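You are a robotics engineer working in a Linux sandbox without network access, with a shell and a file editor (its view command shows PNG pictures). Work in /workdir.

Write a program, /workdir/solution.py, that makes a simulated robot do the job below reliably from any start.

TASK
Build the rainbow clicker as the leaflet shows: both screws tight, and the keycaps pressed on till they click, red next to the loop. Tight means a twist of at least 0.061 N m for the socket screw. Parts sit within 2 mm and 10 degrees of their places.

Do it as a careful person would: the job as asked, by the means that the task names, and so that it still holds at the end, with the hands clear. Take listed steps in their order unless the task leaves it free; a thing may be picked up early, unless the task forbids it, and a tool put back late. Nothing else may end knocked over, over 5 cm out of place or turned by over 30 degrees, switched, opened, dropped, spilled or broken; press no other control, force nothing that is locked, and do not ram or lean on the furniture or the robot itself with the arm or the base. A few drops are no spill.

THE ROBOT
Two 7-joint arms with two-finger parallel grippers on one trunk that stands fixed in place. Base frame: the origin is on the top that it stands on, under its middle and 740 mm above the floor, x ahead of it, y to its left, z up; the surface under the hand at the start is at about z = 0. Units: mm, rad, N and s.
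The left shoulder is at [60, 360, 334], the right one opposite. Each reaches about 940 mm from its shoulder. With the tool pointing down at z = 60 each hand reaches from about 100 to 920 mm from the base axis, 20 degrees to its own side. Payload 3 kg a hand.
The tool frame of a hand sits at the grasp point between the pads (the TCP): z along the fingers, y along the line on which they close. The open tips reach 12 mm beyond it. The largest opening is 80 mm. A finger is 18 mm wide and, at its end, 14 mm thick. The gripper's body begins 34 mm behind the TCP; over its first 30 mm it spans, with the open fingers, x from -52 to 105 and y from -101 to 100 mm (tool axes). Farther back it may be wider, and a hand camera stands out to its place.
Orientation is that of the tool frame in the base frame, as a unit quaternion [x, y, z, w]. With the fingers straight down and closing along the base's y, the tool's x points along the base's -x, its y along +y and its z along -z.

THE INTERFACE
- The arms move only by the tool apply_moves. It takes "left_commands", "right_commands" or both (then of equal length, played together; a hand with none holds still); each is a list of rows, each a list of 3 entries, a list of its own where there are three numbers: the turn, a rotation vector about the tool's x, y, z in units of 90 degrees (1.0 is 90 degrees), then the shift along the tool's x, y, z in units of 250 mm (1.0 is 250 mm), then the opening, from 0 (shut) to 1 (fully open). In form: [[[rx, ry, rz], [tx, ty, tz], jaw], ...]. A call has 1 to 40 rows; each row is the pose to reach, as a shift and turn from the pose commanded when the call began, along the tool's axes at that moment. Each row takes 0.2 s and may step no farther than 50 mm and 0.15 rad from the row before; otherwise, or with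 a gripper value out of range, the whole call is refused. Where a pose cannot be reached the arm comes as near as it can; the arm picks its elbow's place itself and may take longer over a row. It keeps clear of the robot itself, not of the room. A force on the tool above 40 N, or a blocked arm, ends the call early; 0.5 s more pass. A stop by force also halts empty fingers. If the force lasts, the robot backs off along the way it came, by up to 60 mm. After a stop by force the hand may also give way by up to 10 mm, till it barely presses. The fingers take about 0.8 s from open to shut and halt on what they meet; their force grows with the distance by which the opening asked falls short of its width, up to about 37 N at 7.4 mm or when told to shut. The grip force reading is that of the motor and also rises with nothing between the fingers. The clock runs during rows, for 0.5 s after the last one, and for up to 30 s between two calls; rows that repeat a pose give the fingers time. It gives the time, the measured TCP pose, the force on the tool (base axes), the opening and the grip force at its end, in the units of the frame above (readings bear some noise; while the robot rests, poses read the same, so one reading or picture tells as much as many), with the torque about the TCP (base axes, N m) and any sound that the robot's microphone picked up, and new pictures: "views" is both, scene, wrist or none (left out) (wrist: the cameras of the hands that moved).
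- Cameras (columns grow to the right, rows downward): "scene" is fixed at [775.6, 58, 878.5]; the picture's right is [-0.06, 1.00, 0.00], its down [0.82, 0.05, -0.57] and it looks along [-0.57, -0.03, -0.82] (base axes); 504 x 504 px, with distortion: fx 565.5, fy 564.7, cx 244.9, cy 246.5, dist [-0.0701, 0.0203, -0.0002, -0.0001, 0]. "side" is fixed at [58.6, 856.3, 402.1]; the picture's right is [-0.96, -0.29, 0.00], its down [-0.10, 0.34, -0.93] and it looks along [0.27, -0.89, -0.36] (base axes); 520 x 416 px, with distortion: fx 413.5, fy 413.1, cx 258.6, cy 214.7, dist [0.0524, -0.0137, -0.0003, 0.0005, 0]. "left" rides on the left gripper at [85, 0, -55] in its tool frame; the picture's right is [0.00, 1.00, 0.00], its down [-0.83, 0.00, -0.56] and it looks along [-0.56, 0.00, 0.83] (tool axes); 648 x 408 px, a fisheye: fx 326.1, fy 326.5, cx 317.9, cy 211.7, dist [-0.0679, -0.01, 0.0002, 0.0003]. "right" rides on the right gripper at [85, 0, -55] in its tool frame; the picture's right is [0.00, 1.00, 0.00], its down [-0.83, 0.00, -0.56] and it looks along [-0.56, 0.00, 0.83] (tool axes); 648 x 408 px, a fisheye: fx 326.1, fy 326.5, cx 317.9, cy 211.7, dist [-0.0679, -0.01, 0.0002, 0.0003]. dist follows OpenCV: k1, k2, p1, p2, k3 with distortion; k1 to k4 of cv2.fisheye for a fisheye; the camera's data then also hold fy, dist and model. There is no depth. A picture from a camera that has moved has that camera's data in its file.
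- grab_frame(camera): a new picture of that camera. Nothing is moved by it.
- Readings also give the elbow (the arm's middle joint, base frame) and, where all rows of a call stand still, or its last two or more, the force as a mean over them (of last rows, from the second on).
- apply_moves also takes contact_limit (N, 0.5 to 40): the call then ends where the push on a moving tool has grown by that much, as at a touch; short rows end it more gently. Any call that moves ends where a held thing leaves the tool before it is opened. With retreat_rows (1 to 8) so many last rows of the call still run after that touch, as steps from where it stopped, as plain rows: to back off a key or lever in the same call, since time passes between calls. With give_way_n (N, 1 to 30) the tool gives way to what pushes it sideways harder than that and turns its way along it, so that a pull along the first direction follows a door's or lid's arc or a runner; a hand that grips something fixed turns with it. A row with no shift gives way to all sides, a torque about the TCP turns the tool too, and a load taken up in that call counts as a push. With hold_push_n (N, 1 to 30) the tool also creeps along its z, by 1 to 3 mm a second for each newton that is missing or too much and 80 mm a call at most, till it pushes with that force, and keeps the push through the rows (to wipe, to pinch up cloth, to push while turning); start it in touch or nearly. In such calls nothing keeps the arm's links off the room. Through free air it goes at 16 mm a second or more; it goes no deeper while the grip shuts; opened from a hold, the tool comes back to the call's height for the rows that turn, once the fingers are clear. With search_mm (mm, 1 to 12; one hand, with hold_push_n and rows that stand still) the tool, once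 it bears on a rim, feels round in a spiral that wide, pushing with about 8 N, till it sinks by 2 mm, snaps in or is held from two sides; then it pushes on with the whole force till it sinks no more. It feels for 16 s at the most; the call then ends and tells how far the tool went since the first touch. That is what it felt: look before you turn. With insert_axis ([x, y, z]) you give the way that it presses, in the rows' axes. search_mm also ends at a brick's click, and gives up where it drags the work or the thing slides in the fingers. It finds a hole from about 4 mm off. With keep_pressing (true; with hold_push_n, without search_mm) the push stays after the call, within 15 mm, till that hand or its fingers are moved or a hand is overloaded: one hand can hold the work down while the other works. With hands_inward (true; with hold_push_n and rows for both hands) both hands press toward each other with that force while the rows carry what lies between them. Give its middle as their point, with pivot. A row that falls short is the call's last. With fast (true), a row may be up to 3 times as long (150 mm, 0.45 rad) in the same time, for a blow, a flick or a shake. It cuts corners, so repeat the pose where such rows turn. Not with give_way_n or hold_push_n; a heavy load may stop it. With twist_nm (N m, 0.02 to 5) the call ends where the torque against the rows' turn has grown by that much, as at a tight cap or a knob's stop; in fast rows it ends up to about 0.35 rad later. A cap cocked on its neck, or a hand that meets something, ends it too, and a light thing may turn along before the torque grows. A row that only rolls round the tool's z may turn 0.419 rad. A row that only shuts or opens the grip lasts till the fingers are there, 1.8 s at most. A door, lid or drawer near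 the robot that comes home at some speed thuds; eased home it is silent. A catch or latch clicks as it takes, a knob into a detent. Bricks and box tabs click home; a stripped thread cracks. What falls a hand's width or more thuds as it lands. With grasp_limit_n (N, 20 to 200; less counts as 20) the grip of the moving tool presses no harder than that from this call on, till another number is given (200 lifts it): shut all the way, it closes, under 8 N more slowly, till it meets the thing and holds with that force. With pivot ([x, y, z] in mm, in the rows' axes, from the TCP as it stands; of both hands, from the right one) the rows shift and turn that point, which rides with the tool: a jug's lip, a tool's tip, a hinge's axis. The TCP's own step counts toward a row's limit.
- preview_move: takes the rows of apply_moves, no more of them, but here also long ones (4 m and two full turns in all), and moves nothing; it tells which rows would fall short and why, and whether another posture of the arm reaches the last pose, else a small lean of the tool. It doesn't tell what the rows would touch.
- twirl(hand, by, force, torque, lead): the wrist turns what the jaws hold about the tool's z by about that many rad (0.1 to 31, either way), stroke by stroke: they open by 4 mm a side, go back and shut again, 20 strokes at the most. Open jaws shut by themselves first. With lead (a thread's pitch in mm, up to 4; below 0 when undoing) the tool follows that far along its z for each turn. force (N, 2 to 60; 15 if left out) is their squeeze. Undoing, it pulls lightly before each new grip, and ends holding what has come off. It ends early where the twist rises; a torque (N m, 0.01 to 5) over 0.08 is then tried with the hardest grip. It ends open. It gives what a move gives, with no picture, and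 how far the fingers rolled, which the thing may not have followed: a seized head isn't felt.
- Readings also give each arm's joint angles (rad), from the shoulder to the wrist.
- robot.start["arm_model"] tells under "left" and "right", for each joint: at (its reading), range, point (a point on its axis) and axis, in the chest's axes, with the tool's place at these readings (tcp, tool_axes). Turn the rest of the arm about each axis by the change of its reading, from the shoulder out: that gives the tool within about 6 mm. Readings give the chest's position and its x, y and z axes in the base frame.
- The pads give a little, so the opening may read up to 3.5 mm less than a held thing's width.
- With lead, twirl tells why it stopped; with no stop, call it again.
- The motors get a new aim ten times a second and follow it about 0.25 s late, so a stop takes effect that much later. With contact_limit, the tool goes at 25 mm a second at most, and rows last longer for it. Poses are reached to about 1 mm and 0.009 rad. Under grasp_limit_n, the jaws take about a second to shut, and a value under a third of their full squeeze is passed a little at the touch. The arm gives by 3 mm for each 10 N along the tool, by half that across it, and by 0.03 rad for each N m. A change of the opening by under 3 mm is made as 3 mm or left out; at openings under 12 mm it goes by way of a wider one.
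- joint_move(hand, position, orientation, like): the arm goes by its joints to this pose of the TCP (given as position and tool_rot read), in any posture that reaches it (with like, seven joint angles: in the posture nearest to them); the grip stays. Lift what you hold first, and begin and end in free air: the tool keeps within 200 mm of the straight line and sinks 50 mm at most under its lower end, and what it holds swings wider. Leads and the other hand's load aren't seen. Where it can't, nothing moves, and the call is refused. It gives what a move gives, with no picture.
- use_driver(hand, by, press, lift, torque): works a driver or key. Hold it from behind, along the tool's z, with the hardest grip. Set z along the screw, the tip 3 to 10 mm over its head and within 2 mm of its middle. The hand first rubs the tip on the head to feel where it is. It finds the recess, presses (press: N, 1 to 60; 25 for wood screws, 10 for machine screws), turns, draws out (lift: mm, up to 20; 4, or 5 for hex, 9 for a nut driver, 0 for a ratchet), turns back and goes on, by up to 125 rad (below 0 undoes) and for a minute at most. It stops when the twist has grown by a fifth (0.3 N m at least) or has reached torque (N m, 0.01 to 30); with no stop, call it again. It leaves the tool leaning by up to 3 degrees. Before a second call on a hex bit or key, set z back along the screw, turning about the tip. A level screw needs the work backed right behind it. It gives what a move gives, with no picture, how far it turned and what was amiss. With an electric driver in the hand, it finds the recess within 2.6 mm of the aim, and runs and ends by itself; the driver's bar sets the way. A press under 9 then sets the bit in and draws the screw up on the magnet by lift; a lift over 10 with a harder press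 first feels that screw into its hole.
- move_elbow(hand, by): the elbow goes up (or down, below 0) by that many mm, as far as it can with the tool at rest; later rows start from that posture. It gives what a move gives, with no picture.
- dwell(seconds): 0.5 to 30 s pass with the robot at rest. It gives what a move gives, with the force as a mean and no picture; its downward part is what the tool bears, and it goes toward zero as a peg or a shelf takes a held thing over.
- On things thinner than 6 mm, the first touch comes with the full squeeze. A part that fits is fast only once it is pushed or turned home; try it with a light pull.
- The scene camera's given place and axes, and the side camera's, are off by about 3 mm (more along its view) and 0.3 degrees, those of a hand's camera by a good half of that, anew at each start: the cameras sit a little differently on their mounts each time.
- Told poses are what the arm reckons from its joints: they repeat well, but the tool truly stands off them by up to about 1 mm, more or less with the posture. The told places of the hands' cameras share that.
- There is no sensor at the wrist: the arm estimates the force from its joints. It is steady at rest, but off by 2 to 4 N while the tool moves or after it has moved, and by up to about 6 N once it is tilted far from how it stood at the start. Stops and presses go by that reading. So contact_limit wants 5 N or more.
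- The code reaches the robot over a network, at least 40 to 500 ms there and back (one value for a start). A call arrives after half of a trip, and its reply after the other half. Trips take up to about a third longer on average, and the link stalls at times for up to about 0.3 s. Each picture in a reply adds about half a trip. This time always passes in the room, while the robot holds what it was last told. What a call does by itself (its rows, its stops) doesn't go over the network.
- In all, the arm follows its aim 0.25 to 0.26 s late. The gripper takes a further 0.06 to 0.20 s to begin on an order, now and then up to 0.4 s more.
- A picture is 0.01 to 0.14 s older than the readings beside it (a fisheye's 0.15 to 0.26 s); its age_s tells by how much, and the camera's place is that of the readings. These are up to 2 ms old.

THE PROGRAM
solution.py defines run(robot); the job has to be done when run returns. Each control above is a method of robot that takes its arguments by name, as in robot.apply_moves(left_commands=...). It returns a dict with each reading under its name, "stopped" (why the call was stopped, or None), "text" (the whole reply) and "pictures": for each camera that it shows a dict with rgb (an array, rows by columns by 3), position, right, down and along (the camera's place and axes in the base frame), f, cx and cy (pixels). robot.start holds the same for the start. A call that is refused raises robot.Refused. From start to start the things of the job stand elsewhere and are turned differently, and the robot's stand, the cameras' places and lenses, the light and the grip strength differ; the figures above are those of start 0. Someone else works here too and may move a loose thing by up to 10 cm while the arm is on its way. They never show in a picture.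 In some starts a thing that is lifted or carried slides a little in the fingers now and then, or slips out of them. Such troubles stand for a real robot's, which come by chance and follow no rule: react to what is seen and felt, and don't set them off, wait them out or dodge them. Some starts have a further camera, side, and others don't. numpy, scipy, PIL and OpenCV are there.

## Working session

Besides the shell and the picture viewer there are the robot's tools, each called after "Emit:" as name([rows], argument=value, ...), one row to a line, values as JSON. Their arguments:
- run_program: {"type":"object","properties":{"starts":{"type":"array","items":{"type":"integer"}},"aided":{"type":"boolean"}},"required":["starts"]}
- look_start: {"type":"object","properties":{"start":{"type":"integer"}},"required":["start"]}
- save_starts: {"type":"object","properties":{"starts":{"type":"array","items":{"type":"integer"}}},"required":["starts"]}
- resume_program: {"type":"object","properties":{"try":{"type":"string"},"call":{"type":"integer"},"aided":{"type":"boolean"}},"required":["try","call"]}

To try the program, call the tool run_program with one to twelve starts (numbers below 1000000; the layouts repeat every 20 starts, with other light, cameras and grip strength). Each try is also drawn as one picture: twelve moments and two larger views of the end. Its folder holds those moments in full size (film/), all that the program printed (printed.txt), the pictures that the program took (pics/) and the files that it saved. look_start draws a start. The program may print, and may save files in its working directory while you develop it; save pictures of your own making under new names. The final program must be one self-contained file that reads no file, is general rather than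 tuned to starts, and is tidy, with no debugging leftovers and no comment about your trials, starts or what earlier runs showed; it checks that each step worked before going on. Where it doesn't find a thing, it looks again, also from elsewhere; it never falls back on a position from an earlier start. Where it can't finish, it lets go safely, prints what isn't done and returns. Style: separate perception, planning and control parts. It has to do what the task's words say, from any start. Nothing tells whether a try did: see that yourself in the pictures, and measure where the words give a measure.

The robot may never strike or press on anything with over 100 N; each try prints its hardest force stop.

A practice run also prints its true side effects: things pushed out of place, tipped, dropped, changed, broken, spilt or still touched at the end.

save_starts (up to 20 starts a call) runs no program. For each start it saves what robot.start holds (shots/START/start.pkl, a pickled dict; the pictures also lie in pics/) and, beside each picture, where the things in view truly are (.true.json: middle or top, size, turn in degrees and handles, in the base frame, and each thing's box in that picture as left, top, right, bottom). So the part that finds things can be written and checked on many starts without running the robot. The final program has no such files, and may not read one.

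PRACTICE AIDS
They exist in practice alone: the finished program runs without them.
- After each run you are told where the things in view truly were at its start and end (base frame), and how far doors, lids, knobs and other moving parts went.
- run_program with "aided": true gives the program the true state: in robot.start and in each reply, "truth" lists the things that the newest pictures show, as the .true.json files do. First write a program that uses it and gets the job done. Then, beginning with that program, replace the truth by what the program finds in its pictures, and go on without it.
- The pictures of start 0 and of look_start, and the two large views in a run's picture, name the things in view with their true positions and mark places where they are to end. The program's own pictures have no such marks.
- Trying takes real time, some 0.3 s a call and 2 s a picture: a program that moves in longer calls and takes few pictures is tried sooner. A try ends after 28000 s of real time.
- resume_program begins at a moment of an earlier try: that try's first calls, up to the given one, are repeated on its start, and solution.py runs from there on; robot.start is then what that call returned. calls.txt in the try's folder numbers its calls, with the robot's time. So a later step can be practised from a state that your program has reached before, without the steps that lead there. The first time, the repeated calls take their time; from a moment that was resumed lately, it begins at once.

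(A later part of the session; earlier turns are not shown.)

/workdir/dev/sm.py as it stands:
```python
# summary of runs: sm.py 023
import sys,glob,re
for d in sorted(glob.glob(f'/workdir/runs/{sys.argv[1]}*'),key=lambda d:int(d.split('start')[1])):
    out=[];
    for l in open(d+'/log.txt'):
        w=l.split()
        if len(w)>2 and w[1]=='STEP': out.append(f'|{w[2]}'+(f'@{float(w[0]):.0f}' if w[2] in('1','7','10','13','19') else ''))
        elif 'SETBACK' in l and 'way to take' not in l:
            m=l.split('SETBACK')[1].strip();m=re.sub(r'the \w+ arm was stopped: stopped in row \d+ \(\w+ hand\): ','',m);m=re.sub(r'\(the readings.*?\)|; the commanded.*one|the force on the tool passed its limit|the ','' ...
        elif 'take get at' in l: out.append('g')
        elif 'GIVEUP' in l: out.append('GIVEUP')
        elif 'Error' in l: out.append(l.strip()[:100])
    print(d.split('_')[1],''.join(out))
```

Emit:
run_program(starts=[0,1,6,9,10,12,13,16,18,19], aided=true)

```text
start 0: the program ran to its end; ended at 1440 s after 494 calls; force stops 0; side effects: none; picture: runs/027_start0/film.png
truly, at the start (base frame, mm): key switch middle [167.0, 190.0, 7.0], turned 40.0 degrees; key switch middle [200.0, 234.0, 17.0], turned 102.0 degrees; key switch middle [284.0, 280.0, 17.0], turned -49.0 degrees; key switch middle [480.0, 0.0, 9.0], turned -30.0 degrees; key switch middle [438.0, 57.0, 17.0], turned -90.0 degrees; key switch middle [205.0, 395.0, 9.0], turned 9.0 degrees; top plate middle [362.0, 36.0, 20.0], turned -85.0 degrees; keycap middle [354.0, -165.0, 14.0], turned -75.0 degrees; keycap middle [164.0, -239.0, 6.0], turned 135.0 degrees; keycap middle [382.0, -122.0, 14.0], turned 134.0 degrees; keycap middle [310.0, -105.0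, 14.0], turned 29.0 degrees; keycap middle [358.0, -210.0, 14.0], turned -68.0 degrees; keycap middle [224.0, -198.0, 12.0], turned -34.0 degrees; socket screw middle [378.0, 210.0, 11.0], turned -95.0 degrees; socket screw middle [403.0, 140.0, 11.0], turned -94.0 degrees; hex screwdriver middle [427.0, -194.0, 60.0], turned -85.0 degrees
truly, at the end (base frame, mm): key switch middle [167.0, 190.0, 7.0], turned 40.0 degrees; key switch middle [200.0, 234.0, 17.0], turned 102.0 degrees; key switch middle [267.0, 93.0, 28.0], turned 5.0 degrees; key switch middle [480.0, 0.0, 9.0], turned -30.0 degrees; key switch middle [269.0, 67.0, 28.0], turned -175.0 degrees; key switch middle [286.0, -164.0, 17.0], turned -150.0 degrees; top plate middle [362.0, 36.0, 20.0], turned -85.0 degrees; keycap middle [354.0, -165.0, 14.0], turned -75.0 degrees; keycap middle [164.0, -239.0, 6.0], turned 135.0 degrees; keycap middle [382.0, -122.0, 14.0], turned 134.0 degrees; keycap middle [310.0, -105.0, 14.0], turned 29.0 degrees; keycap middle [358.0, -210.0, 14.0], turned -68.0 degrees; keycap middle [224.0, -198.0, 12.0], turned -34.0 degrees; socket screw middle [378.0, 210.0, 11.0], turned -95.0 degrees; socket screw middle [403.0, 140.0, 11.0], turned -94.0 degrees; hex screwdriver middle [427.0, -194.0, 60.0], turned -85.0 degrees
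GIVEUP 3
GIVEUP 4
GIVEUP 5
CRASH SystemExit()

start 1: the program ran to its end; ended at 1512 s after 882 calls; force stops 0; side effects: none; picture: runs/027_start1/film.png
truly, at the start (base frame, mm): key switch middle [174.0, 74.0, 4.0], turned -131.0 degrees; key switch middle [125.0, 240.0, 4.0], turned -46.0 degrees; key switch middle [285.0, 281.0, 1.0], turned -85.0 degrees; key switch middle [405.0, -86.0, 12.0], turned -108.0 degrees; key switch middle [312.0, 118.0, 12.0], turned -81.0 degrees; key switch middle [240.0, 215.0, 12.0], turned 101.0 degrees; top plate middle [338.0, -17.0, 15.0], turned -93.0 degrees; keycap middle [302.0, -215.0, 9.0], turned -83.0 degrees; keycap middle [155.0, -286.0, 1.0], turned 3.0 degrees; keycap middle [305.0, -170.0, 9.0], turned -90.0 degrees; keycap middle [76.0, -53.0, 1.0], turned -117.0 degrees; keycap middle [300.0, -260.0, 9.0], turned -76.0 degrees; keycap middle [257.0, -236.0, 9.0], turned 173.0 degrees; socket screw middle [402.0, 126.0, 6.0], turned -102.0 degrees; socket screw middle [380.0, 95.0, 6.0], turned -68.0 degrees; clicker leaflet middle [581.0, 72.0, 127.0], turned -98.0 degrees
truly, at the end (base frame, mm): key switch middle [247.0, -25.0, 23.0], turned 87.0 degrees; key switch middle [125.0, 240.0, 4.0], turned -46.0 degrees; key switch middle [244.0, -77.0, 23.0], turned 87.0 degrees; key switch middle [252.0, 53.0, 23.0], turned 177.0 degrees; key switch middle [250.0, 27.0, 23.0], turned -93.0 degrees; key switch middle [249.0, 1.0, 23.0], turned 177.0 degrees; top plate middle [248.0, -12.0, 23.0], turned -93.0 degrees; keycap middle [302.0, -215.0, 9.0], turned -83.0 degrees; keycap middle [155.0, -286.0, 1.0], turned 3.0 degrees; keycap middle [305.0, -170.0, 9.0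], turned -90.0 degrees; keycap middle [76.0, -53.0, 1.0], turned -117.0 degrees; keycap middle [300.0, -260.0, 9.0], turned -76.0 degrees; keycap middle [257.0, -236.0, 9.0], turned 173.0 degrees; socket screw middle [243.0, -106.0, 27.0], turned -170.0 degrees; socket screw middle [253.0, 81.0, 27.0], turned -41.0 degrees; clicker case middle [248.0, -5.0, 11.0], turned -93.0 degrees
GIVEUP 5
GIVEUP 10
GIVEUP 11
CRASH SystemExit()

start 6: the simulator could not run this start; take another

start 9: the program ran to its end; ended at 2603 s after 1467 calls; force stops 3, the hardest at 41 N; side effects: none; picture: runs/027_start9/film.png
truly, at the start (base frame, mm): key switch middle [210.0, 134.0, 13.0], turned 1.0 degrees; key switch middle [148.0, 272.0, 5.0], turned -83.0 degrees; key switch middle [252.0, 196.0, 13.0], turned -45.0 degrees; key switch middle [454.0, 217.0, 5.0], turned 3.0 degrees; key switch middle [417.0, 48.0, 13.0], turned 102.0 degrees; key switch middle [219.0, 187.0, 13.0], turned 101.0 degrees; top plate middle [343.0, 21.0, 16.0], turned -91.0 degrees; keycap middle [316.0, -179.0, 10.0], turned -81.0 degrees; keycap middle [237.0, -266.0, 2.0], turned -54.0 degrees; keycap middle [316.0, -134.0, 10.0], turned -88.0 degrees; keycap middle [229.0, -137.0, 10.0], turned 156.0 degrees; keycap middle [306.0, -242.0, 10.0], turned -141.0 degrees; keycap middle [172.0, -152.0, 2.0], turned -25.0 degrees; socket screw middle [360.0, 211.0, 7.0], turned 105.0 degrees; socket screw middle [420.0, 171.0, 7.0], turned 136.0 degrees; hex screwdriver middle [385.0, -214.0, 56.0], turned -91.0 degrees
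truly, at the end (base frame, mm): key switch middle [253.0, 8.0, 24.0], turned 90.0 degrees; key switch middle [253.0, -44.0, 24.0], turned 90.0 degrees; key switch middle [254.0, 60.0, 24.0], turned 0.0 degrees; key switch middle [253.0, 34.0, 24.0], turned 90.0 degrees; key switch middle [254.0, 86.0, 24.0], turned 180.0 degrees; key switch middle [253.0, -18.0, 24.0], turned 180.0 degrees; top plate middle [253.0, 21.0, 24.0], turned -90.0 degrees; keycap middle [316.0, -180.0, 10.0], turned -81.0 degrees; keycap middle [237.0, -266.0, 2.0], turned -54.0 degrees; keycap middle [316.0, -135.0, 10.0], turned -88.0 degrees; keycap middle [229.0, -139.0, 10.0], turned 156.0 degrees; keycap middle [306.0, -244.0, 10.0], turned -141.0 degrees; keycap middle [172.0, -152.0, 2.0], turned -25.0 degrees; socket screw middle [253.0, -73.0, 29.0], turned 23.0 degrees; clicker case middle [254.0, 29.0, 13.0], turned -90.0 degrees; hex screwdriver middle [374.0, -252.0, 28.0], turned -18.0 degrees
GIVEUP 10
GIVEUP 11
GIVEUP 12
CRASH SystemExit()

start 10: the program ran to its end; ended at 2861 s after 1586 calls; force stops 1, the hardest at 40 N; side effects: clicker driver is still touched; picture: runs/027_start10/film.png
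truly, at the start (base frame, mm): key switch middle [166.0, 164.0, 4.0], turned 50.0 degrees; key switch middle [169.0, 309.0, 1.0], turned -73.0 degrees; key switch middle [196.0, 362.0, 1.0], turned -121.0 degrees; key switch middle [438.0, 31.0, 1.0], turned 154.0 degrees; key switch middle [433.0, 114.0, 1.0], turned 127.0 degrees; key switch middle [149.0, 259.0, -3.0], turned -135.0 degrees; top plate middle [336.0, 38.0, 11.0], turned -86.0 degrees; keycap middle [324.0, -164.0, 6.0], turned -76.0 degrees; keycap middle [248.0, -230.0, 6.0], turned -76.0 degrees; keycap middle [321.0, -119.0, 6.0], turned -83.0 degrees; keycap middle [222.0, -152.0, 6.0], turned -74.0 degrees; keycap middle [336.0, -238.0, 4.0], turned -160.0 degrees; keycap middle [132.0, -121.0, -2.0], turned -162.0 degrees; socket screw middle [327.0, 257.0, 2.0], turned 167.0 degrees; socket screw middle [423.0, 177.0, -2.0], turned 10.0 degrees; hex screwdriver middle [397.0, -194.0, 52.0], turned -86.0 degrees
truly, at the end (base frame, mm): key switch middle [285.0, -24.0, 30.0], turned -37.0 degrees; key switch middle [223.0, -107.0, 30.0], turned -37.0 degrees; key switch middle [269.0, -45.0, 30.0], turned -127.0 degrees; key switch middle [254.0, -66.0, 30.0], turned -127.0 degrees; key switch middle [238.0, -87.0, 30.0], turned -127.0 degrees; key switch middle [149.0, 259.0, -3.0], turned -135.0 degrees; top plate middle [245.0, -76.0, 30.0], turned -127.0 degrees; keycap middle [348.0, -264.0, 6.0], turned -74.0 degrees; keycap middle [274.0, -334.0, 6.0], turned -74.0 degrees; keycap middle [343.0, -220.0, 6.0], turned -81.0 degrees; keycap middle [245.0, -257.0, 6.0], turned -72.0 degrees; keycap middle [358.0, -322.0, 6.0], turned -174.0 degrees; keycap middle [132.0, -121.0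, -2.0], turned -162.0 degrees; socket screw middle [302.0, -1.0, 29.0], turned -57.0 degrees; socket screw middle [190.0, -152.0, 34.0], turned -36.0 degrees; hex screwdriver middle [397.0, -193.0, 104.0], turned 94.0 degrees
GIVEUP 6
GIVEUP 10
GIVEUP 11
CRASH SystemExit()

start 12: the simulator could not run this start; take another

start 13: the program ran to its end; ended at 816 s after 488 calls; force stops 0; side effects: clicker driver is still touched; picture: runs/027_start13/film.png
truly, at the start (base frame, mm): key switch middle [254.0, 100.0, 4.0], turned -122.0 degrees; key switch middle [283.0, 136.0, 4.0], turned 168.0 degrees; key switch middle [68.0, -97.0, 4.0], turned 9.0 degrees; key switch middle [389.0, -191.0, 12.0], turned -88.0 degrees; key switch middle [422.0, -253.0, 12.0], turned -126.0 degrees; key switch middle [104.0, 112.0, 4.0], turned 23.0 degrees; top plate middle [334.0, -187.0, 15.0], turned -89.0 degrees; keycap middle [310.0, -387.0, 9.0], turned -79.0 degrees; keycap middle [177.0, -413.0, 6.0], turned -103.0 degrees; keycap middle [310.0, -342.0, 9.0], turned -86.0 degrees; keycap middle [221.0, -332.0, 9.0], turned -23.0 degrees; keycap middle [311.0, -432.0, 9.0], turned -72.0 degrees; keycap middle [270.0, -387.0, 9.0], turned 110.0 degrees; socket screw middle [450.0, -6.0, -2.0], turned -40.0 degrees; socket screw middle [410.0, -94.0, 6.0], turned -110.0 degrees; clicker leaflet middle [583.0, -150.0, 128.0], turned -93.0 degrees
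truly, at the end (base frame, mm): key switch middle [244.0, -148.0, 23.0], turned -180.0 degrees; key switch middle [244.0, -226.0, 23.0], turned -90.0 degrees; key switch middle [244.0, -200.0, 23.0], turned 0.0 degrees; key switch middle [244.0, -122.0, 23.0], turned -90.0 degrees; key switch middle [244.0, -174.0, 23.0], turned -180.0 degrees; key switch middle [104.0, 112.0, 4.0], turned 23.0 degrees; top plate middle [244.0, -188.0, 23.0], turned -90.0 degrees; keycap middle [311.0, -387.0, 9.0], turned -79.0 degrees; keycap middle [177.0, -413.0, 6.0], turned -102.0 degrees; keycap middle [310.0, -342.0, 9.0], turned -86.0 degrees; keycap middle [221.0, -332.0, 9.0], turned -23.0 degrees; keycap middle [311.0, -432.0, 9.0], turned -72.0 degrees; keycap middle [271.0, -387.0, 9.0], turned 110.0 degrees; socket screw middle [243.0, -93.0, 28.0], turned -114.0 degrees; socket screw middle [244.0, -281.0, 28.0], turned 37.0 degrees; hex screwdriver middle [380.0, -299.0, 302.0], turned 59.0 degrees
GIVEUP 6
GIVEUP 10
GIVEUP 11
CRASH SystemExit()

start 16: the simulator could not run this start; take another

start 18: the program ran to its end; ended at 2678 s after 1402 calls; force stops 1, the hardest at 40 N; side effects: none; picture: runs/027_start18/film.png
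truly, at the start (base frame, mm): key switch middle [245.0, 196.0, 2.0], turned -68.0 degrees; key switch middle [-5.0, 74.0, 2.0], turned -16.0 degrees; key switch middle [124.0, 54.0, 10.0], turned -67.0 degrees; key switch middle [342.0, 13.0, 10.0], turned 62.0 degrees; key switch middle [371.0, -189.0, 10.0], turned 135.0 degrees; key switch middle [91.0, 219.0, 2.0], turned 56.0 degrees; top plate middle [290.0, -109.0, 13.0], turned -83.0 degrees; keycap middle [288.0, -310.0, 7.0], turned -73.0 degrees; keycap middle [180.0, -358.0, 7.0], turned -57.0 degrees; keycap middle [283.0, -266.0, 7.0], turned -80.0 degrees; keycap middle [153.0, -288.0, 5.0], turned -83.0 degrees; keycap middle [293.0, -355.0, 7.0], turned -66.0 degrees; keycap middle [234.0, -317.0, 7.0], turned -94.0 degrees; socket screw middle [350.0, 95.0, 4.0], turned -59.0 degrees; socket screw middle [276.0, 47.0, 4.0], turned -163.0 degrees; clicker leaflet middle [522.0, -121.0, 126.0], turned -87.0 degrees
truly, at the end (base frame, mm): key switch middle [195.0, -55.0, 21.0], turned -84.0 degrees; key switch middle [-5.0, 74.0, 2.0], turned -16.0 degrees; key switch middle [204.0, -132.0, 21.0], turned -84.0 degrees; key switch middle [201.0, -106.0, 21.0], turned -84.0 degrees; key switch middle [207.0, -158.0, 21.0], turned -173.0 degrees; key switch middle [210.0, -184.0, 21.0], turned -173.0 degrees; top plate middle [202.0, -119.0, 21.0], turned -84.0 degrees; keycap middle [292.0, -310.0, 7.0], turned -73.0 degrees; keycap middle [183.0, -358.0, 7.0], turned -56.0 degrees; keycap middle [286.0, -265.0, 7.0], turned -80.0 degrees; keycap middle [142.0, -289.0, -1.0], turned -83.0 degrees; keycap middle [297.0, -354.0, 7.0], turned -66.0 degrees; keycap middle [237.0, -316.0, 7.0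], turned -94.0 degrees; socket screw middle [214.0, -212.0, 21.0], turned 8.0 degrees; socket screw middle [192.0, -26.0, 21.0], turned -122.0 degrees; hex screwdriver middle [498.0, -342.0, 5.0], turned -79.0 degrees
GIVEUP 2
GIVEUP 11
GIVEUP 12
CRASH SystemExit()

start 19: the simulator could not run this start; take another
```

```bash
cd /workdir; python dev/sm.py 027
```

```text
start0 |0|1@119|2|3g[found no way to lay switch down v32]+[found no way to bring switch to its place v35][found no way to park v37][right arm cannot get out of way v37]++++++++++++GIVEUP|4[found no way to bring switch to its place v52][found no way to park v54][right arm cannot get out of way v54]++++++++++++++++++++++GIVEUP|5[found no way to bring switch to its place v79][found no way to park v81][right arm cannot get out of way v81]++++++++++++++++++++++GIVEUP
start1 |0|1@112|2|3[found no way to park v27]|4|5[found no way to park v39]ggggg[cannot get switch to lie well v52]gggg+gGIVEUP|6gg|7@916|8g[held thing left tool v87]|9g|10@1189[found no way to park v103][left arm cannot get out of way v103]++++++++++++++++++++++++++GIVEUP|11[found no way to park v103][left arm cannot get out of way v103]++++++++++++++++++++++++++GIVEUP
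start6 |0
start9 |0|1@120|2|3|4[found no way to park v34]|5[found no way to park v37]|6[found no way to park v42]g|7@792|8[found no way to park v58]g|9g|10@1117[screw does not turn v83]+[ at 40 N  v85][right arm fell short v86]++++[ at 41 N  v91][screwdriver does not go in v92]GIVEUP+|11GIVEUP|12GIVEUPif _S['t'] - _S.get('begun', 1e9) > 420: raise TimeoutErrorTimeoutError
start10 |0[found no way to park v17]|1@126ggg[found no way to park v28][right arm cannot get out of way v28]|2g|3g|4g[held thing left tool v52]g+|5g[switch is no longer where it was v63]g|6g[switch is no longer where it was v94]GIVEUP|7@1170[held thing left tool v148]|8[found no way to park v156]|9g|10@1507[screw does not turn v177]+[screwdriver does not go in v179]+GIVEUP++|11gg[case is not where it was v247]+GIVEUPif _S['t'] - _S.get('begun', 1e9) > 420: raise TimeoutErrorTimeoutError
start12 |0[found no way to touch case v17]
start13 |0[found no way to touch case v17]|1@90|2|3[found no way to bring switch to its place v30]|4|5|6[neither hand can bring switch to its place v45]++++++GIVEUP|7@411|8g|9g|10@673[held thing left tool v74]g[found no way to holder v79]++++++GIVEUP+++|11[found no way to holder v79]++++++GIVEUP
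start16 |0[found no way to park v17]
start18 |0|1@128g|2[held thing left tool v28][neither hand can bring switch to its place v28]++++++GIVEUP|3|4g|5[found no way to bring switch to its place v46]|6g|7@754|8|9g|10@1020[ at 40 N  v85]|11[found no way to bring screwdriver to its place v86][screw does not turn v91]+GIVEUP[screwdriver does not go in v93]++|12[left arm fell short v95][found no way to get at screwdriver v105]+++++[cannot get at screwdriver v105]++++++++++++++++++++++++++++++++++++++++++GIVEUP
start19 |0[found no way to park v17]
```

```bash
cd /workdir && ls && wc -l src/*.py dev/*.py && ls -d */ | head -50
```

```text
__pycache__
build.sh
dev
dump.py
pics
runs
shots
solution.py
src
start0
   156 src/0_geometry.py
   355 src/1_perception.py
   142 src/2_scene.py
   201 src/3_parts.py
   388 src/4_planning.py
   246 src/5_handling.py
   269 src/6_control.py
   154 src/7_job.py
   339 src/8_steps.py
    51 dev/ba.py
    43 dev/cam.py
    25 dev/census.py
    33 dev/dv.py
    10 dev/ed.py
    20 dev/fv.py
   136 dev/hooks.py
   107 dev/lib0.py
    17 dev/mont.py
    31 dev/off.py
     7 dev/rs.py
    13 dev/sm.py
    14 dev/t1.py
    10 dev/t2.py
    16 dev/t_census.py
    19 dev/t_fit.py
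    23 dev/t_plan.py
    35 dev/t_shape.py
    20 dev/t_survey.py
    18 dev/t_sweep.py
    16 dev/x_inspect.py
  2914 total
__pycache__/
dev/
pics/
runs/
shots/
src/
start0/
```

```bash
cd /workdir && cat src/0_geometry.py src/3_parts.py
```

```text
"""Builds the rainbow clicker: six switches, the top plate, two screws and six keycaps.

The file has five parts: geometry, perception, planning, control and the job itself.
Lengths are in mm and angles in rad. A part's own frame has its z along its axis, pointing up when
the part is built in. The kit's frame lies on the mat under the middle of the case, with x along
the case and y toward the top plate's rest.
"""
import heapq
import itertools
from contextlib import suppress
from dataclasses import dataclass
from functools import cached_property, lru_cache, partial

import cv2
import numpy as np
from scipy.spatial.transform import Rotation

# ======================================================================================
# Geometry
# ======================================================================================

DEG = np.pi / 180
UP = np.array([0.0, 0.0, 1.0])
HANDS = ("left", "right")
FINGERTIP = 11.8
CAMERA_PLACE = np.array([85.0, 0.0, -55.0])
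norm = np.linalg.norm


def unit(vector):
    return vector / (norm(vector, axis=-1, keepdims=True) + 1e-12)


def cross(a, b):
    return a[..., [1, 2, 0]] * b[..., [2, 0, 1]] - a[..., [2, 0, 1]] * b[..., [1, 2, 0]]


def wrap(angle, period=2 * np.pi):
    return (angle + period / 2) % period - period / 2


def ramp(value, zero, one):
    return np.clip((value - zero) / (one - zero), 0, 1)


def lattice(*axes):
    """All combinations of the given coordinates, one point to a row."""
    return np.stack(np.meshgrid(*axes, indexing="ij"), -1).reshape(-1, len(axes)).astype(float)


def turn(vector):
    """The rotation matrix of a rotation vector."""
    return cv2.Rodrigues(np.array(vector, float))[0]


def turn_vector(matrix):
    return Rotation.from_matrix(matrix).as_rotvec()


def swing(start, end):
    """The rotation vector of the least turn that takes one direction to another."""
    axis = cross(start, end)
    return unit(axis) * np.arctan2(norm(axis), start @ end)


def leaning(heading, tilt=0.0, spin=0.0):
    """Axes whose z leans from the vertical toward a heading."""
    return turn(UP * heading) @ turn([0, tilt, 0]) @ turn(UP * spin)


def tool_axes(yaw, tilt=0.0):
    """Axes of a hand pointing down. At yaw 0 its camera is on the robot's side; tilt raises it."""
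    return turn(UP * yaw) @ np.diag([-1.0, 1.0, -1.0]) @ turn([0, tilt, 0])


class Pose:
    """A place p and axes R. Calling it takes points from its own frame to the outer one."""

    def __init__(self, p=(0, 0, 0), R=np.eye(3)):
        self.p, self.R = np.array(p, float), R

    def __call__(self, points):
        return np.asarray(points, float) @ self.R.T + self.p

    def __matmul__(self, other):
        return Pose(self(other.p), self.R @ other.R)

    @property
    def inverse(self):
        return Pose(-self.p @ self.R, self.R.T)

    @property
    def tilt(self):
        return np.arccos(np.clip(self.R[2, 2], -1, 1))

    @property
    def yaw(self):
        return np.arctan2(self.R[1, 0], self.R[0, 0])

    def shifted(self, shift):
        return Pose(self.p + shift, self.R)

    def nudged(self, twist):
        """The pose after a shift and a turn (six numbers) along and about its own axes."""
        return self @ Pose(twist[:3], turn(twist[3:]))

    def twist_to(self, other):
        step = self.inverse @ other
        return np.r_[step.p, turn_vector(step.R)]

    def levelled(self):
        return Pose(self.p, leaning(self.yaw))


class Box:
    """A box between two corners in a frame, with room of `margin` kept all round it."""

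    def __init__(self, frame, low, high, margin=0.0):
        self.pose = frame @ Pose(np.add(low, high) / 2)
        self.half = np.abs(np.subtract(high, low)) / 2
        self.margin = margin

    def moved(self, frame):
        return Box(frame @ self.pose, -self.half, self.half, self.margin)

    def points(self, count=2, margin=0.0):
        return self.pose(lattice(*[np.linspace(-1, 1, count)] * 3) * (self.half + margin))

    def distance(self, points):
        outside = np.maximum(np.abs(self.pose.inverse(points)) - self.half, 0)
        return norm(outside, axis=-1) - self.margin

    def hides(self, eye, points):
        """Whether the box lies on the lines of sight from the eye to the points."""
        start = self.pose.inverse(eye)
        way = self.pose.inverse(points) - start + 1e-9
        half = self.half + self.margin
        near, far = (-half - start) / way, (half - start) / way
        enter, leave = np.minimum(near, far).max(-1), np.maximum(near, far).min(-1)
        return (enter < leave) & (enter < 1) & (leave > 0)


def finger_boxes(tool, opening):
    boxes = []
    for side in (-1, 1):
        inner = side * opening / 2
        boxes += [Box(tool, (-9, inner, -8), (9, inner + side * 14, FINGERTIP)),
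                  Box(tool, (-10, inner + side * 5, -19), (10, inner + side * 21, -2)),
                  Box(tool, (-10.5, inner + side * 5, -33), (10.5, inner + side * 27, -13))]
    return boxes


def palm_box(tool):
    return Box(tool, (-19, -101, -62), (19, 101, -32), 1)


# ======================================================================================
# Perception: the loose parts
# ======================================================================================

@dataclass(eq=False)
class Kind:
    """What all parts of one sort share."""
    name: str
    shape: Shape
    cues: list  # what it is spotted by: a paint, the heights where that may lie, its size and its weight
    convincing: float  # the agreement with pictures from which it counts as found
    middle: np.ndarray
    waist: np.ndarray  # where it is gripped to be laid down elsewhere
    holds: list  # the poses in the hand in which it can be built in or used, the best first
    width: float  # across those holds
    faces: int  # how often it looks the same round its axis; 0 if it is round
    rests: tuple  # the tilts at which it lies on a level top, first the one to take it from
    leans: tuple = ()  # groups of tilts at which it may lean on something

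    @cached_property
    def corners(self):
        return np.vstack([corners for _, corners in self.shape.solids])

    def boxes(self, pose, margin=0.0):
        return [Box(pose, corners.min(0), corners.max(0), margin) for _, corners in self.shape.solids]

    def posed(self, place, axes):
        return Pose(place - axes @ self.middle, axes)

    def standing(self, pose, floor):
        """The pose moved up or down till the part touches a floor."""
        return pose.shifted(UP * (floor - pose(self.corners)[:, 2].min()))


def hanging(depth, tilts=(0,)):
    """The poses, in a hand at some tilts, of an upright part whose origin is that far below the grasp point."""
    return [Pose(UP * depth, tool_axes(0, tilt * DEG)).inverse for tilt in tilts]


SWITCH_BODY = [("black", square(11.6, 0), square(14, 1.2), square(14, 5))]
SWITCH_TOP = [("black", square(15.8, 5), square(15.8, 5.8)),
              ("grey", square(13.9, 5.8), square(13.9, 10.5), square(12, 11.6))]
SWITCH_STEM = [("stem", square(6.5, 11.6), square(6.5, 15.4)), ("stem", ring(2, 15.4, 8), ring(2, 18.6, 8))]
SWITCH = Kind(
    "switch", Shape(SWITCH_BODY + SWITCH_TOP + SWITCH_STEM, pitch=1.2),
    [("stem", (4, 9, 14), 7, 0.7), ("black", (4, 10), 15, 0.7)],
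    convincing=0.3, middle=UP * 9.3, waist=UP * 8, holds=hanging(19.4), width=13.9, faces=4,
    rests=(0, 100, 123), leans=((18, 36), (56, 114)))
SCREW = Kind(
    "screw", Shape([("steel", ring(2.3, 0), ring(2.3, 12)), ("steel", ring(4.05, 12), ring(4.05, 16.8))], pitch=1.0),
    [("steel", (4,), 12, 1)], convincing=0.25, middle=UP * 10, waist=UP * 14.4,
    holds=[Pose([4.0, 0, 10.1]) @ hold for hold in hanging(14.4, [50])], width=8.1, faces=0,
    rests=(80, 180), leans=((0, 20, 35, 50), (65, 80, 95), (110, 125, 140)))
CAPS = [Kind(
    f"{colour} keycap",
    Shape([(colour, square(21, 0, 2.8), square(21.8, 1, 2.8), square(21.1, 11.5, 2.8), square(19, 13, 2.3))],
          [square(20.2, 12.4, 2.5)]),
    [(colour, (8,), 22, 1)], convincing=0.45, middle=UP * 6.5, waist=UP * 7, holds=hanging(15), width=21.8, faces=4,
    rests=(0, 92), leans=((15, 28), (42, 60))) for colour in CAP_COLOURS]
TOP_PLATE = Kind(
    "top plate", PLATE, [("teal", (6, 15), 38, 1)], convincing=0.3, middle=UP * -3, waist=UP * -3, holds=hanging(6.5),
    width=38, faces=2, rests=(0,), leans=((0, 10),))
DRIVER = Kind(
    "screwdriver",
    Shape([("plain", ring(1.9, 0), ring(2, 45)), ("plain", ring(8.2, 103), ring(8.2, 105)),
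           ("green", hexagon(8, 45), hexagon(13.8, 54), hexagon(13.8, 97), hexagon(10, 103))]),
    [("green", (12,), 24, 1)], convincing=0.3, middle=UP * 75, waist=UP * 85, holds=hanging(85, (0, -20, -38)),
    width=24, faces=6, rests=(0, 90))


@dataclass(eq=False)
class Part:
    """A part on the table, in a hand or built in."""
    kind: Kind
    pose: Pose
    backing: float = 0.0  # how many views show something like it there
    measured: bool = False
    flat: bool = False
    held: Pose = None  # its pose in the hand
    seat: Pose = None  # its pose in the case
    chances: int = 0  # how often it may still be tried in the hold that it is in

    @property
    def place(self):
        return self.pose(self.kind.middle)

    @property
    def ready(self):
        """Whether it lies so that it can be taken in the hold in which it is built in."""
        return self.kind is TOP_PLATE or (self.flat and abs(self.pose.tilt - self.kind.rests[0] * DEG) < 0.06)


def standing_out(kind, seat, surface):
    """The solids of a part in a seat, as far as they stand above a surface."""
    return [(paint, np.maximum(seat(corners), [-np.inf, -np.inf, surface]))
            for paint, corners in kind.shape.solids if seat(corners)[:, 2].max() > surface + 0.5]


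def clicker_shape(parts, surface):
    """What shows of the case and of those parts that are built in, in the case's frame."""
    solids = [solid for part in parts if part.seat for solid in standing_out(part.kind, part.seat, surface)]
    return plate_shape(surface, solids) if surface else case_shape(solids)


def spots(views, paint, ground, heights, size, blinds):
    """How surely the views show a patch of a paint, of about that size, over each point of a 2 mm grid."""
    points = ground + np.reshape(heights, (-1, 1, 1, 1)) * UP
    total = weight = 0.0
    for view in views:
        sure = view.glitter() if paint == "steel" else view.paint(paint)
        shown = np.float32(cv2.erode(view.uncovered(blinds), np.ones((7, 7) if paint == "steel" else (3, 3))))
        pixels, nearness = view.project(points), np.float32(view.scale(ground) ** 0.5)
        total += nearness * view.sample(sure * shown, pixels)
        weight += nearness * view.sample(shown, pixels)
    sure = np.max([cv2.GaussianBlur(layer, (0, 0), size / 8) for layer in total / (weight + 0.05 * len(views))], 0)
    return sure - cv2.morphologyEx(sure, cv2.MORPH_OPEN, np.ones((size // 2 + 9,) * 2))


def sightings(views, kind, world, low=(-90, -570), high=(640, 570)):
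    """Places between two corners of the table that show something like the part, with how surely they do."""
    xs, ys = (np.arange(a, b, 2.0) for a, b in zip(low, high))
    ground = lattice(xs, ys, [0]).reshape(len(xs), len(ys), 3)
    ground[..., 2] = world.floor(ground, [TOP_PLATE.boxes(plate.pose)[0] for plate in world.loose(TOP_PLATE)])
    sure = sum(share * spots(views, paint, ground, heights, size, world.blinds(kind, paint))
               for paint, heights, size, share in kind.cues)
    if any(paint not in PAINTS for paint, *_ in kind.cues):
        sure[np.any([box.distance(ground) < 15 for box in world.base_plates], 0)] *= 0.7
    peaks = (sure >= cv2.dilate(sure, np.ones((15, 15)))) & (sure > 0.2)
    return sorted(zip(ground[peaks] + UP * np.mean(kind.cues[0][1]), sure[peaks]), key=lambda entry: -entry[1])


def attitudes(kind, tilts, spun):
    """Axes for a part at some tilts (degrees), toward all headings and, if spun, all round its own axis."""
    period = 360 / kind.faces if kind.faces else 1
    for tilt in tilts:
        if tilt % 180 == 0:
            angles = lattice([0], [tilt], np.arange(0, period, 11.25))
        elif spun and kind.faces:
            angles = lattice(np.arange(0, 360, 30), [tilt], np.arange(0, period, 22.5))
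        else:
            angles = lattice(np.arange(0, 360, 15), [tilt], [0])
        yield from (leaning(*triple) for triple in angles * DEG)


def refit(views, kind, pose):
    """The pose of a part that should be about where it is expected, and how well the views bear it out."""
    if kind is TOP_PLATE:
        pose = align(views, PLATE, sweep(views, PLATE, pose), LEVEL)
        return pose, edge_share(views, PLATE, pose) - 0.2
    pose = align(views, kind.shape, pose, LEVEL)
    return pose, agreement(views, kind.shape, pose)[0]


def fit_hold(view, kind, held):
    """The pose in the hand of a part that was taken in a known hold, or None if it has left that hold."""
    expected = view.tool @ held
    draw = partial(align, [view], kind.shape, axes=view.tool.levelled().R)
    if kind is TOP_PLATE:
        pose = draw(sweep([view], PLATE, expected), (3, 1, 1, 0.02, 0.1, 0.02), (6, 4, 3, 2, 2, 1.5))
    elif kind is DRIVER:
        pose = draw(expected, (8, 1, 8, 0.01, 0.1, 0.01), (12, 10, 8, 6, 4, 3, 2, 2))
        if norm(pose.p - expected.p) < 2:
            pose = Pose(draw(expected, (2, 1, 0.01, 0.01, 0.03, 1e-3)).p, expected.R)
    else:
        pose = draw(expected, (1, 0.2, 1, 1e-3, 1e-3, 1e-3) if kind is SCREW else (3, 1, 0.01, 1e-4, 1e-4, 1e-4))
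        if norm(pose.p - expected.p) > 2:
            return None
    return view.tool.inverse @ pose if agreement([view], kind.shape, pose)[0] > kind.convincing / 2 else None


def fit_plate(views, floor):
    """The pose of the top plate wherever it has come to lie, and how well the views bear it out."""
    poses = filter(None, [spot_plate(views, floor + height) for height in (6, 10, 15, 22)])
    poses = [align(views, PLATE, sweep(views, PLATE, pose), FREE, (8, 6, 4, 3, 2, 2)) for pose in poses]
    return max([refit(views, TOP_PLATE, pose) for pose in poses], key=lambda fit: fit[1], default=(None, 0))


def fit_part(views, kind, place, world):
    """The pose of a part near a place, how well the views bear it out, and whether it lies flat."""
    if kind is TOP_PLATE:
        return *fit_plate(views, world.floor(place)), True
    shape, across = kind.shape, np.arange(-7.5, 7.6, kind.shape.pitch)
    fits = []
    for tilt, floor in lattice(kind.rests, np.unique(world.floor(place + ring(10, 0)))):
        poses = [kind.standing(kind.posed(place, axes), floor) for axes in attitudes(kind, [tilt], False)]
        for pose in search(views, shape, poses, lattice(across, across, [0]), keep=3):
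            pose = align(views, shape, pose, LEVEL)
            flat = world.bears(kind, pose, floor)
            doubt = 0.1 * (not flat) + 0.04 * (tilt != kind.rests[0])
            fits.append((pose, agreement(views, shape, pose)[0] - doubt, flat))
    if world.uneven(place) or max(fit[1] for fit in fits) < kind.convincing + 0.15:
        for tilts in kind.leans:
            poses = [kind.posed(place, axes) for axes in attitudes(kind, tilts, True)]
            poses = search(views, shape, poses, lattice(across, across, across[::2]), keep=8)
            for pose in search(views, shape, poses, lattice(*[np.arange(-1, 1.1, 0.5)] * 3), keep=2):
                pose = align(views, shape, pose)
                doubt = 0.06 if world.props(kind, pose) else 0.2
                fits.append((pose, agreement(views, shape, pose)[0] - doubt, False))
    return max(fits, key=lambda fit: fit[1])
```

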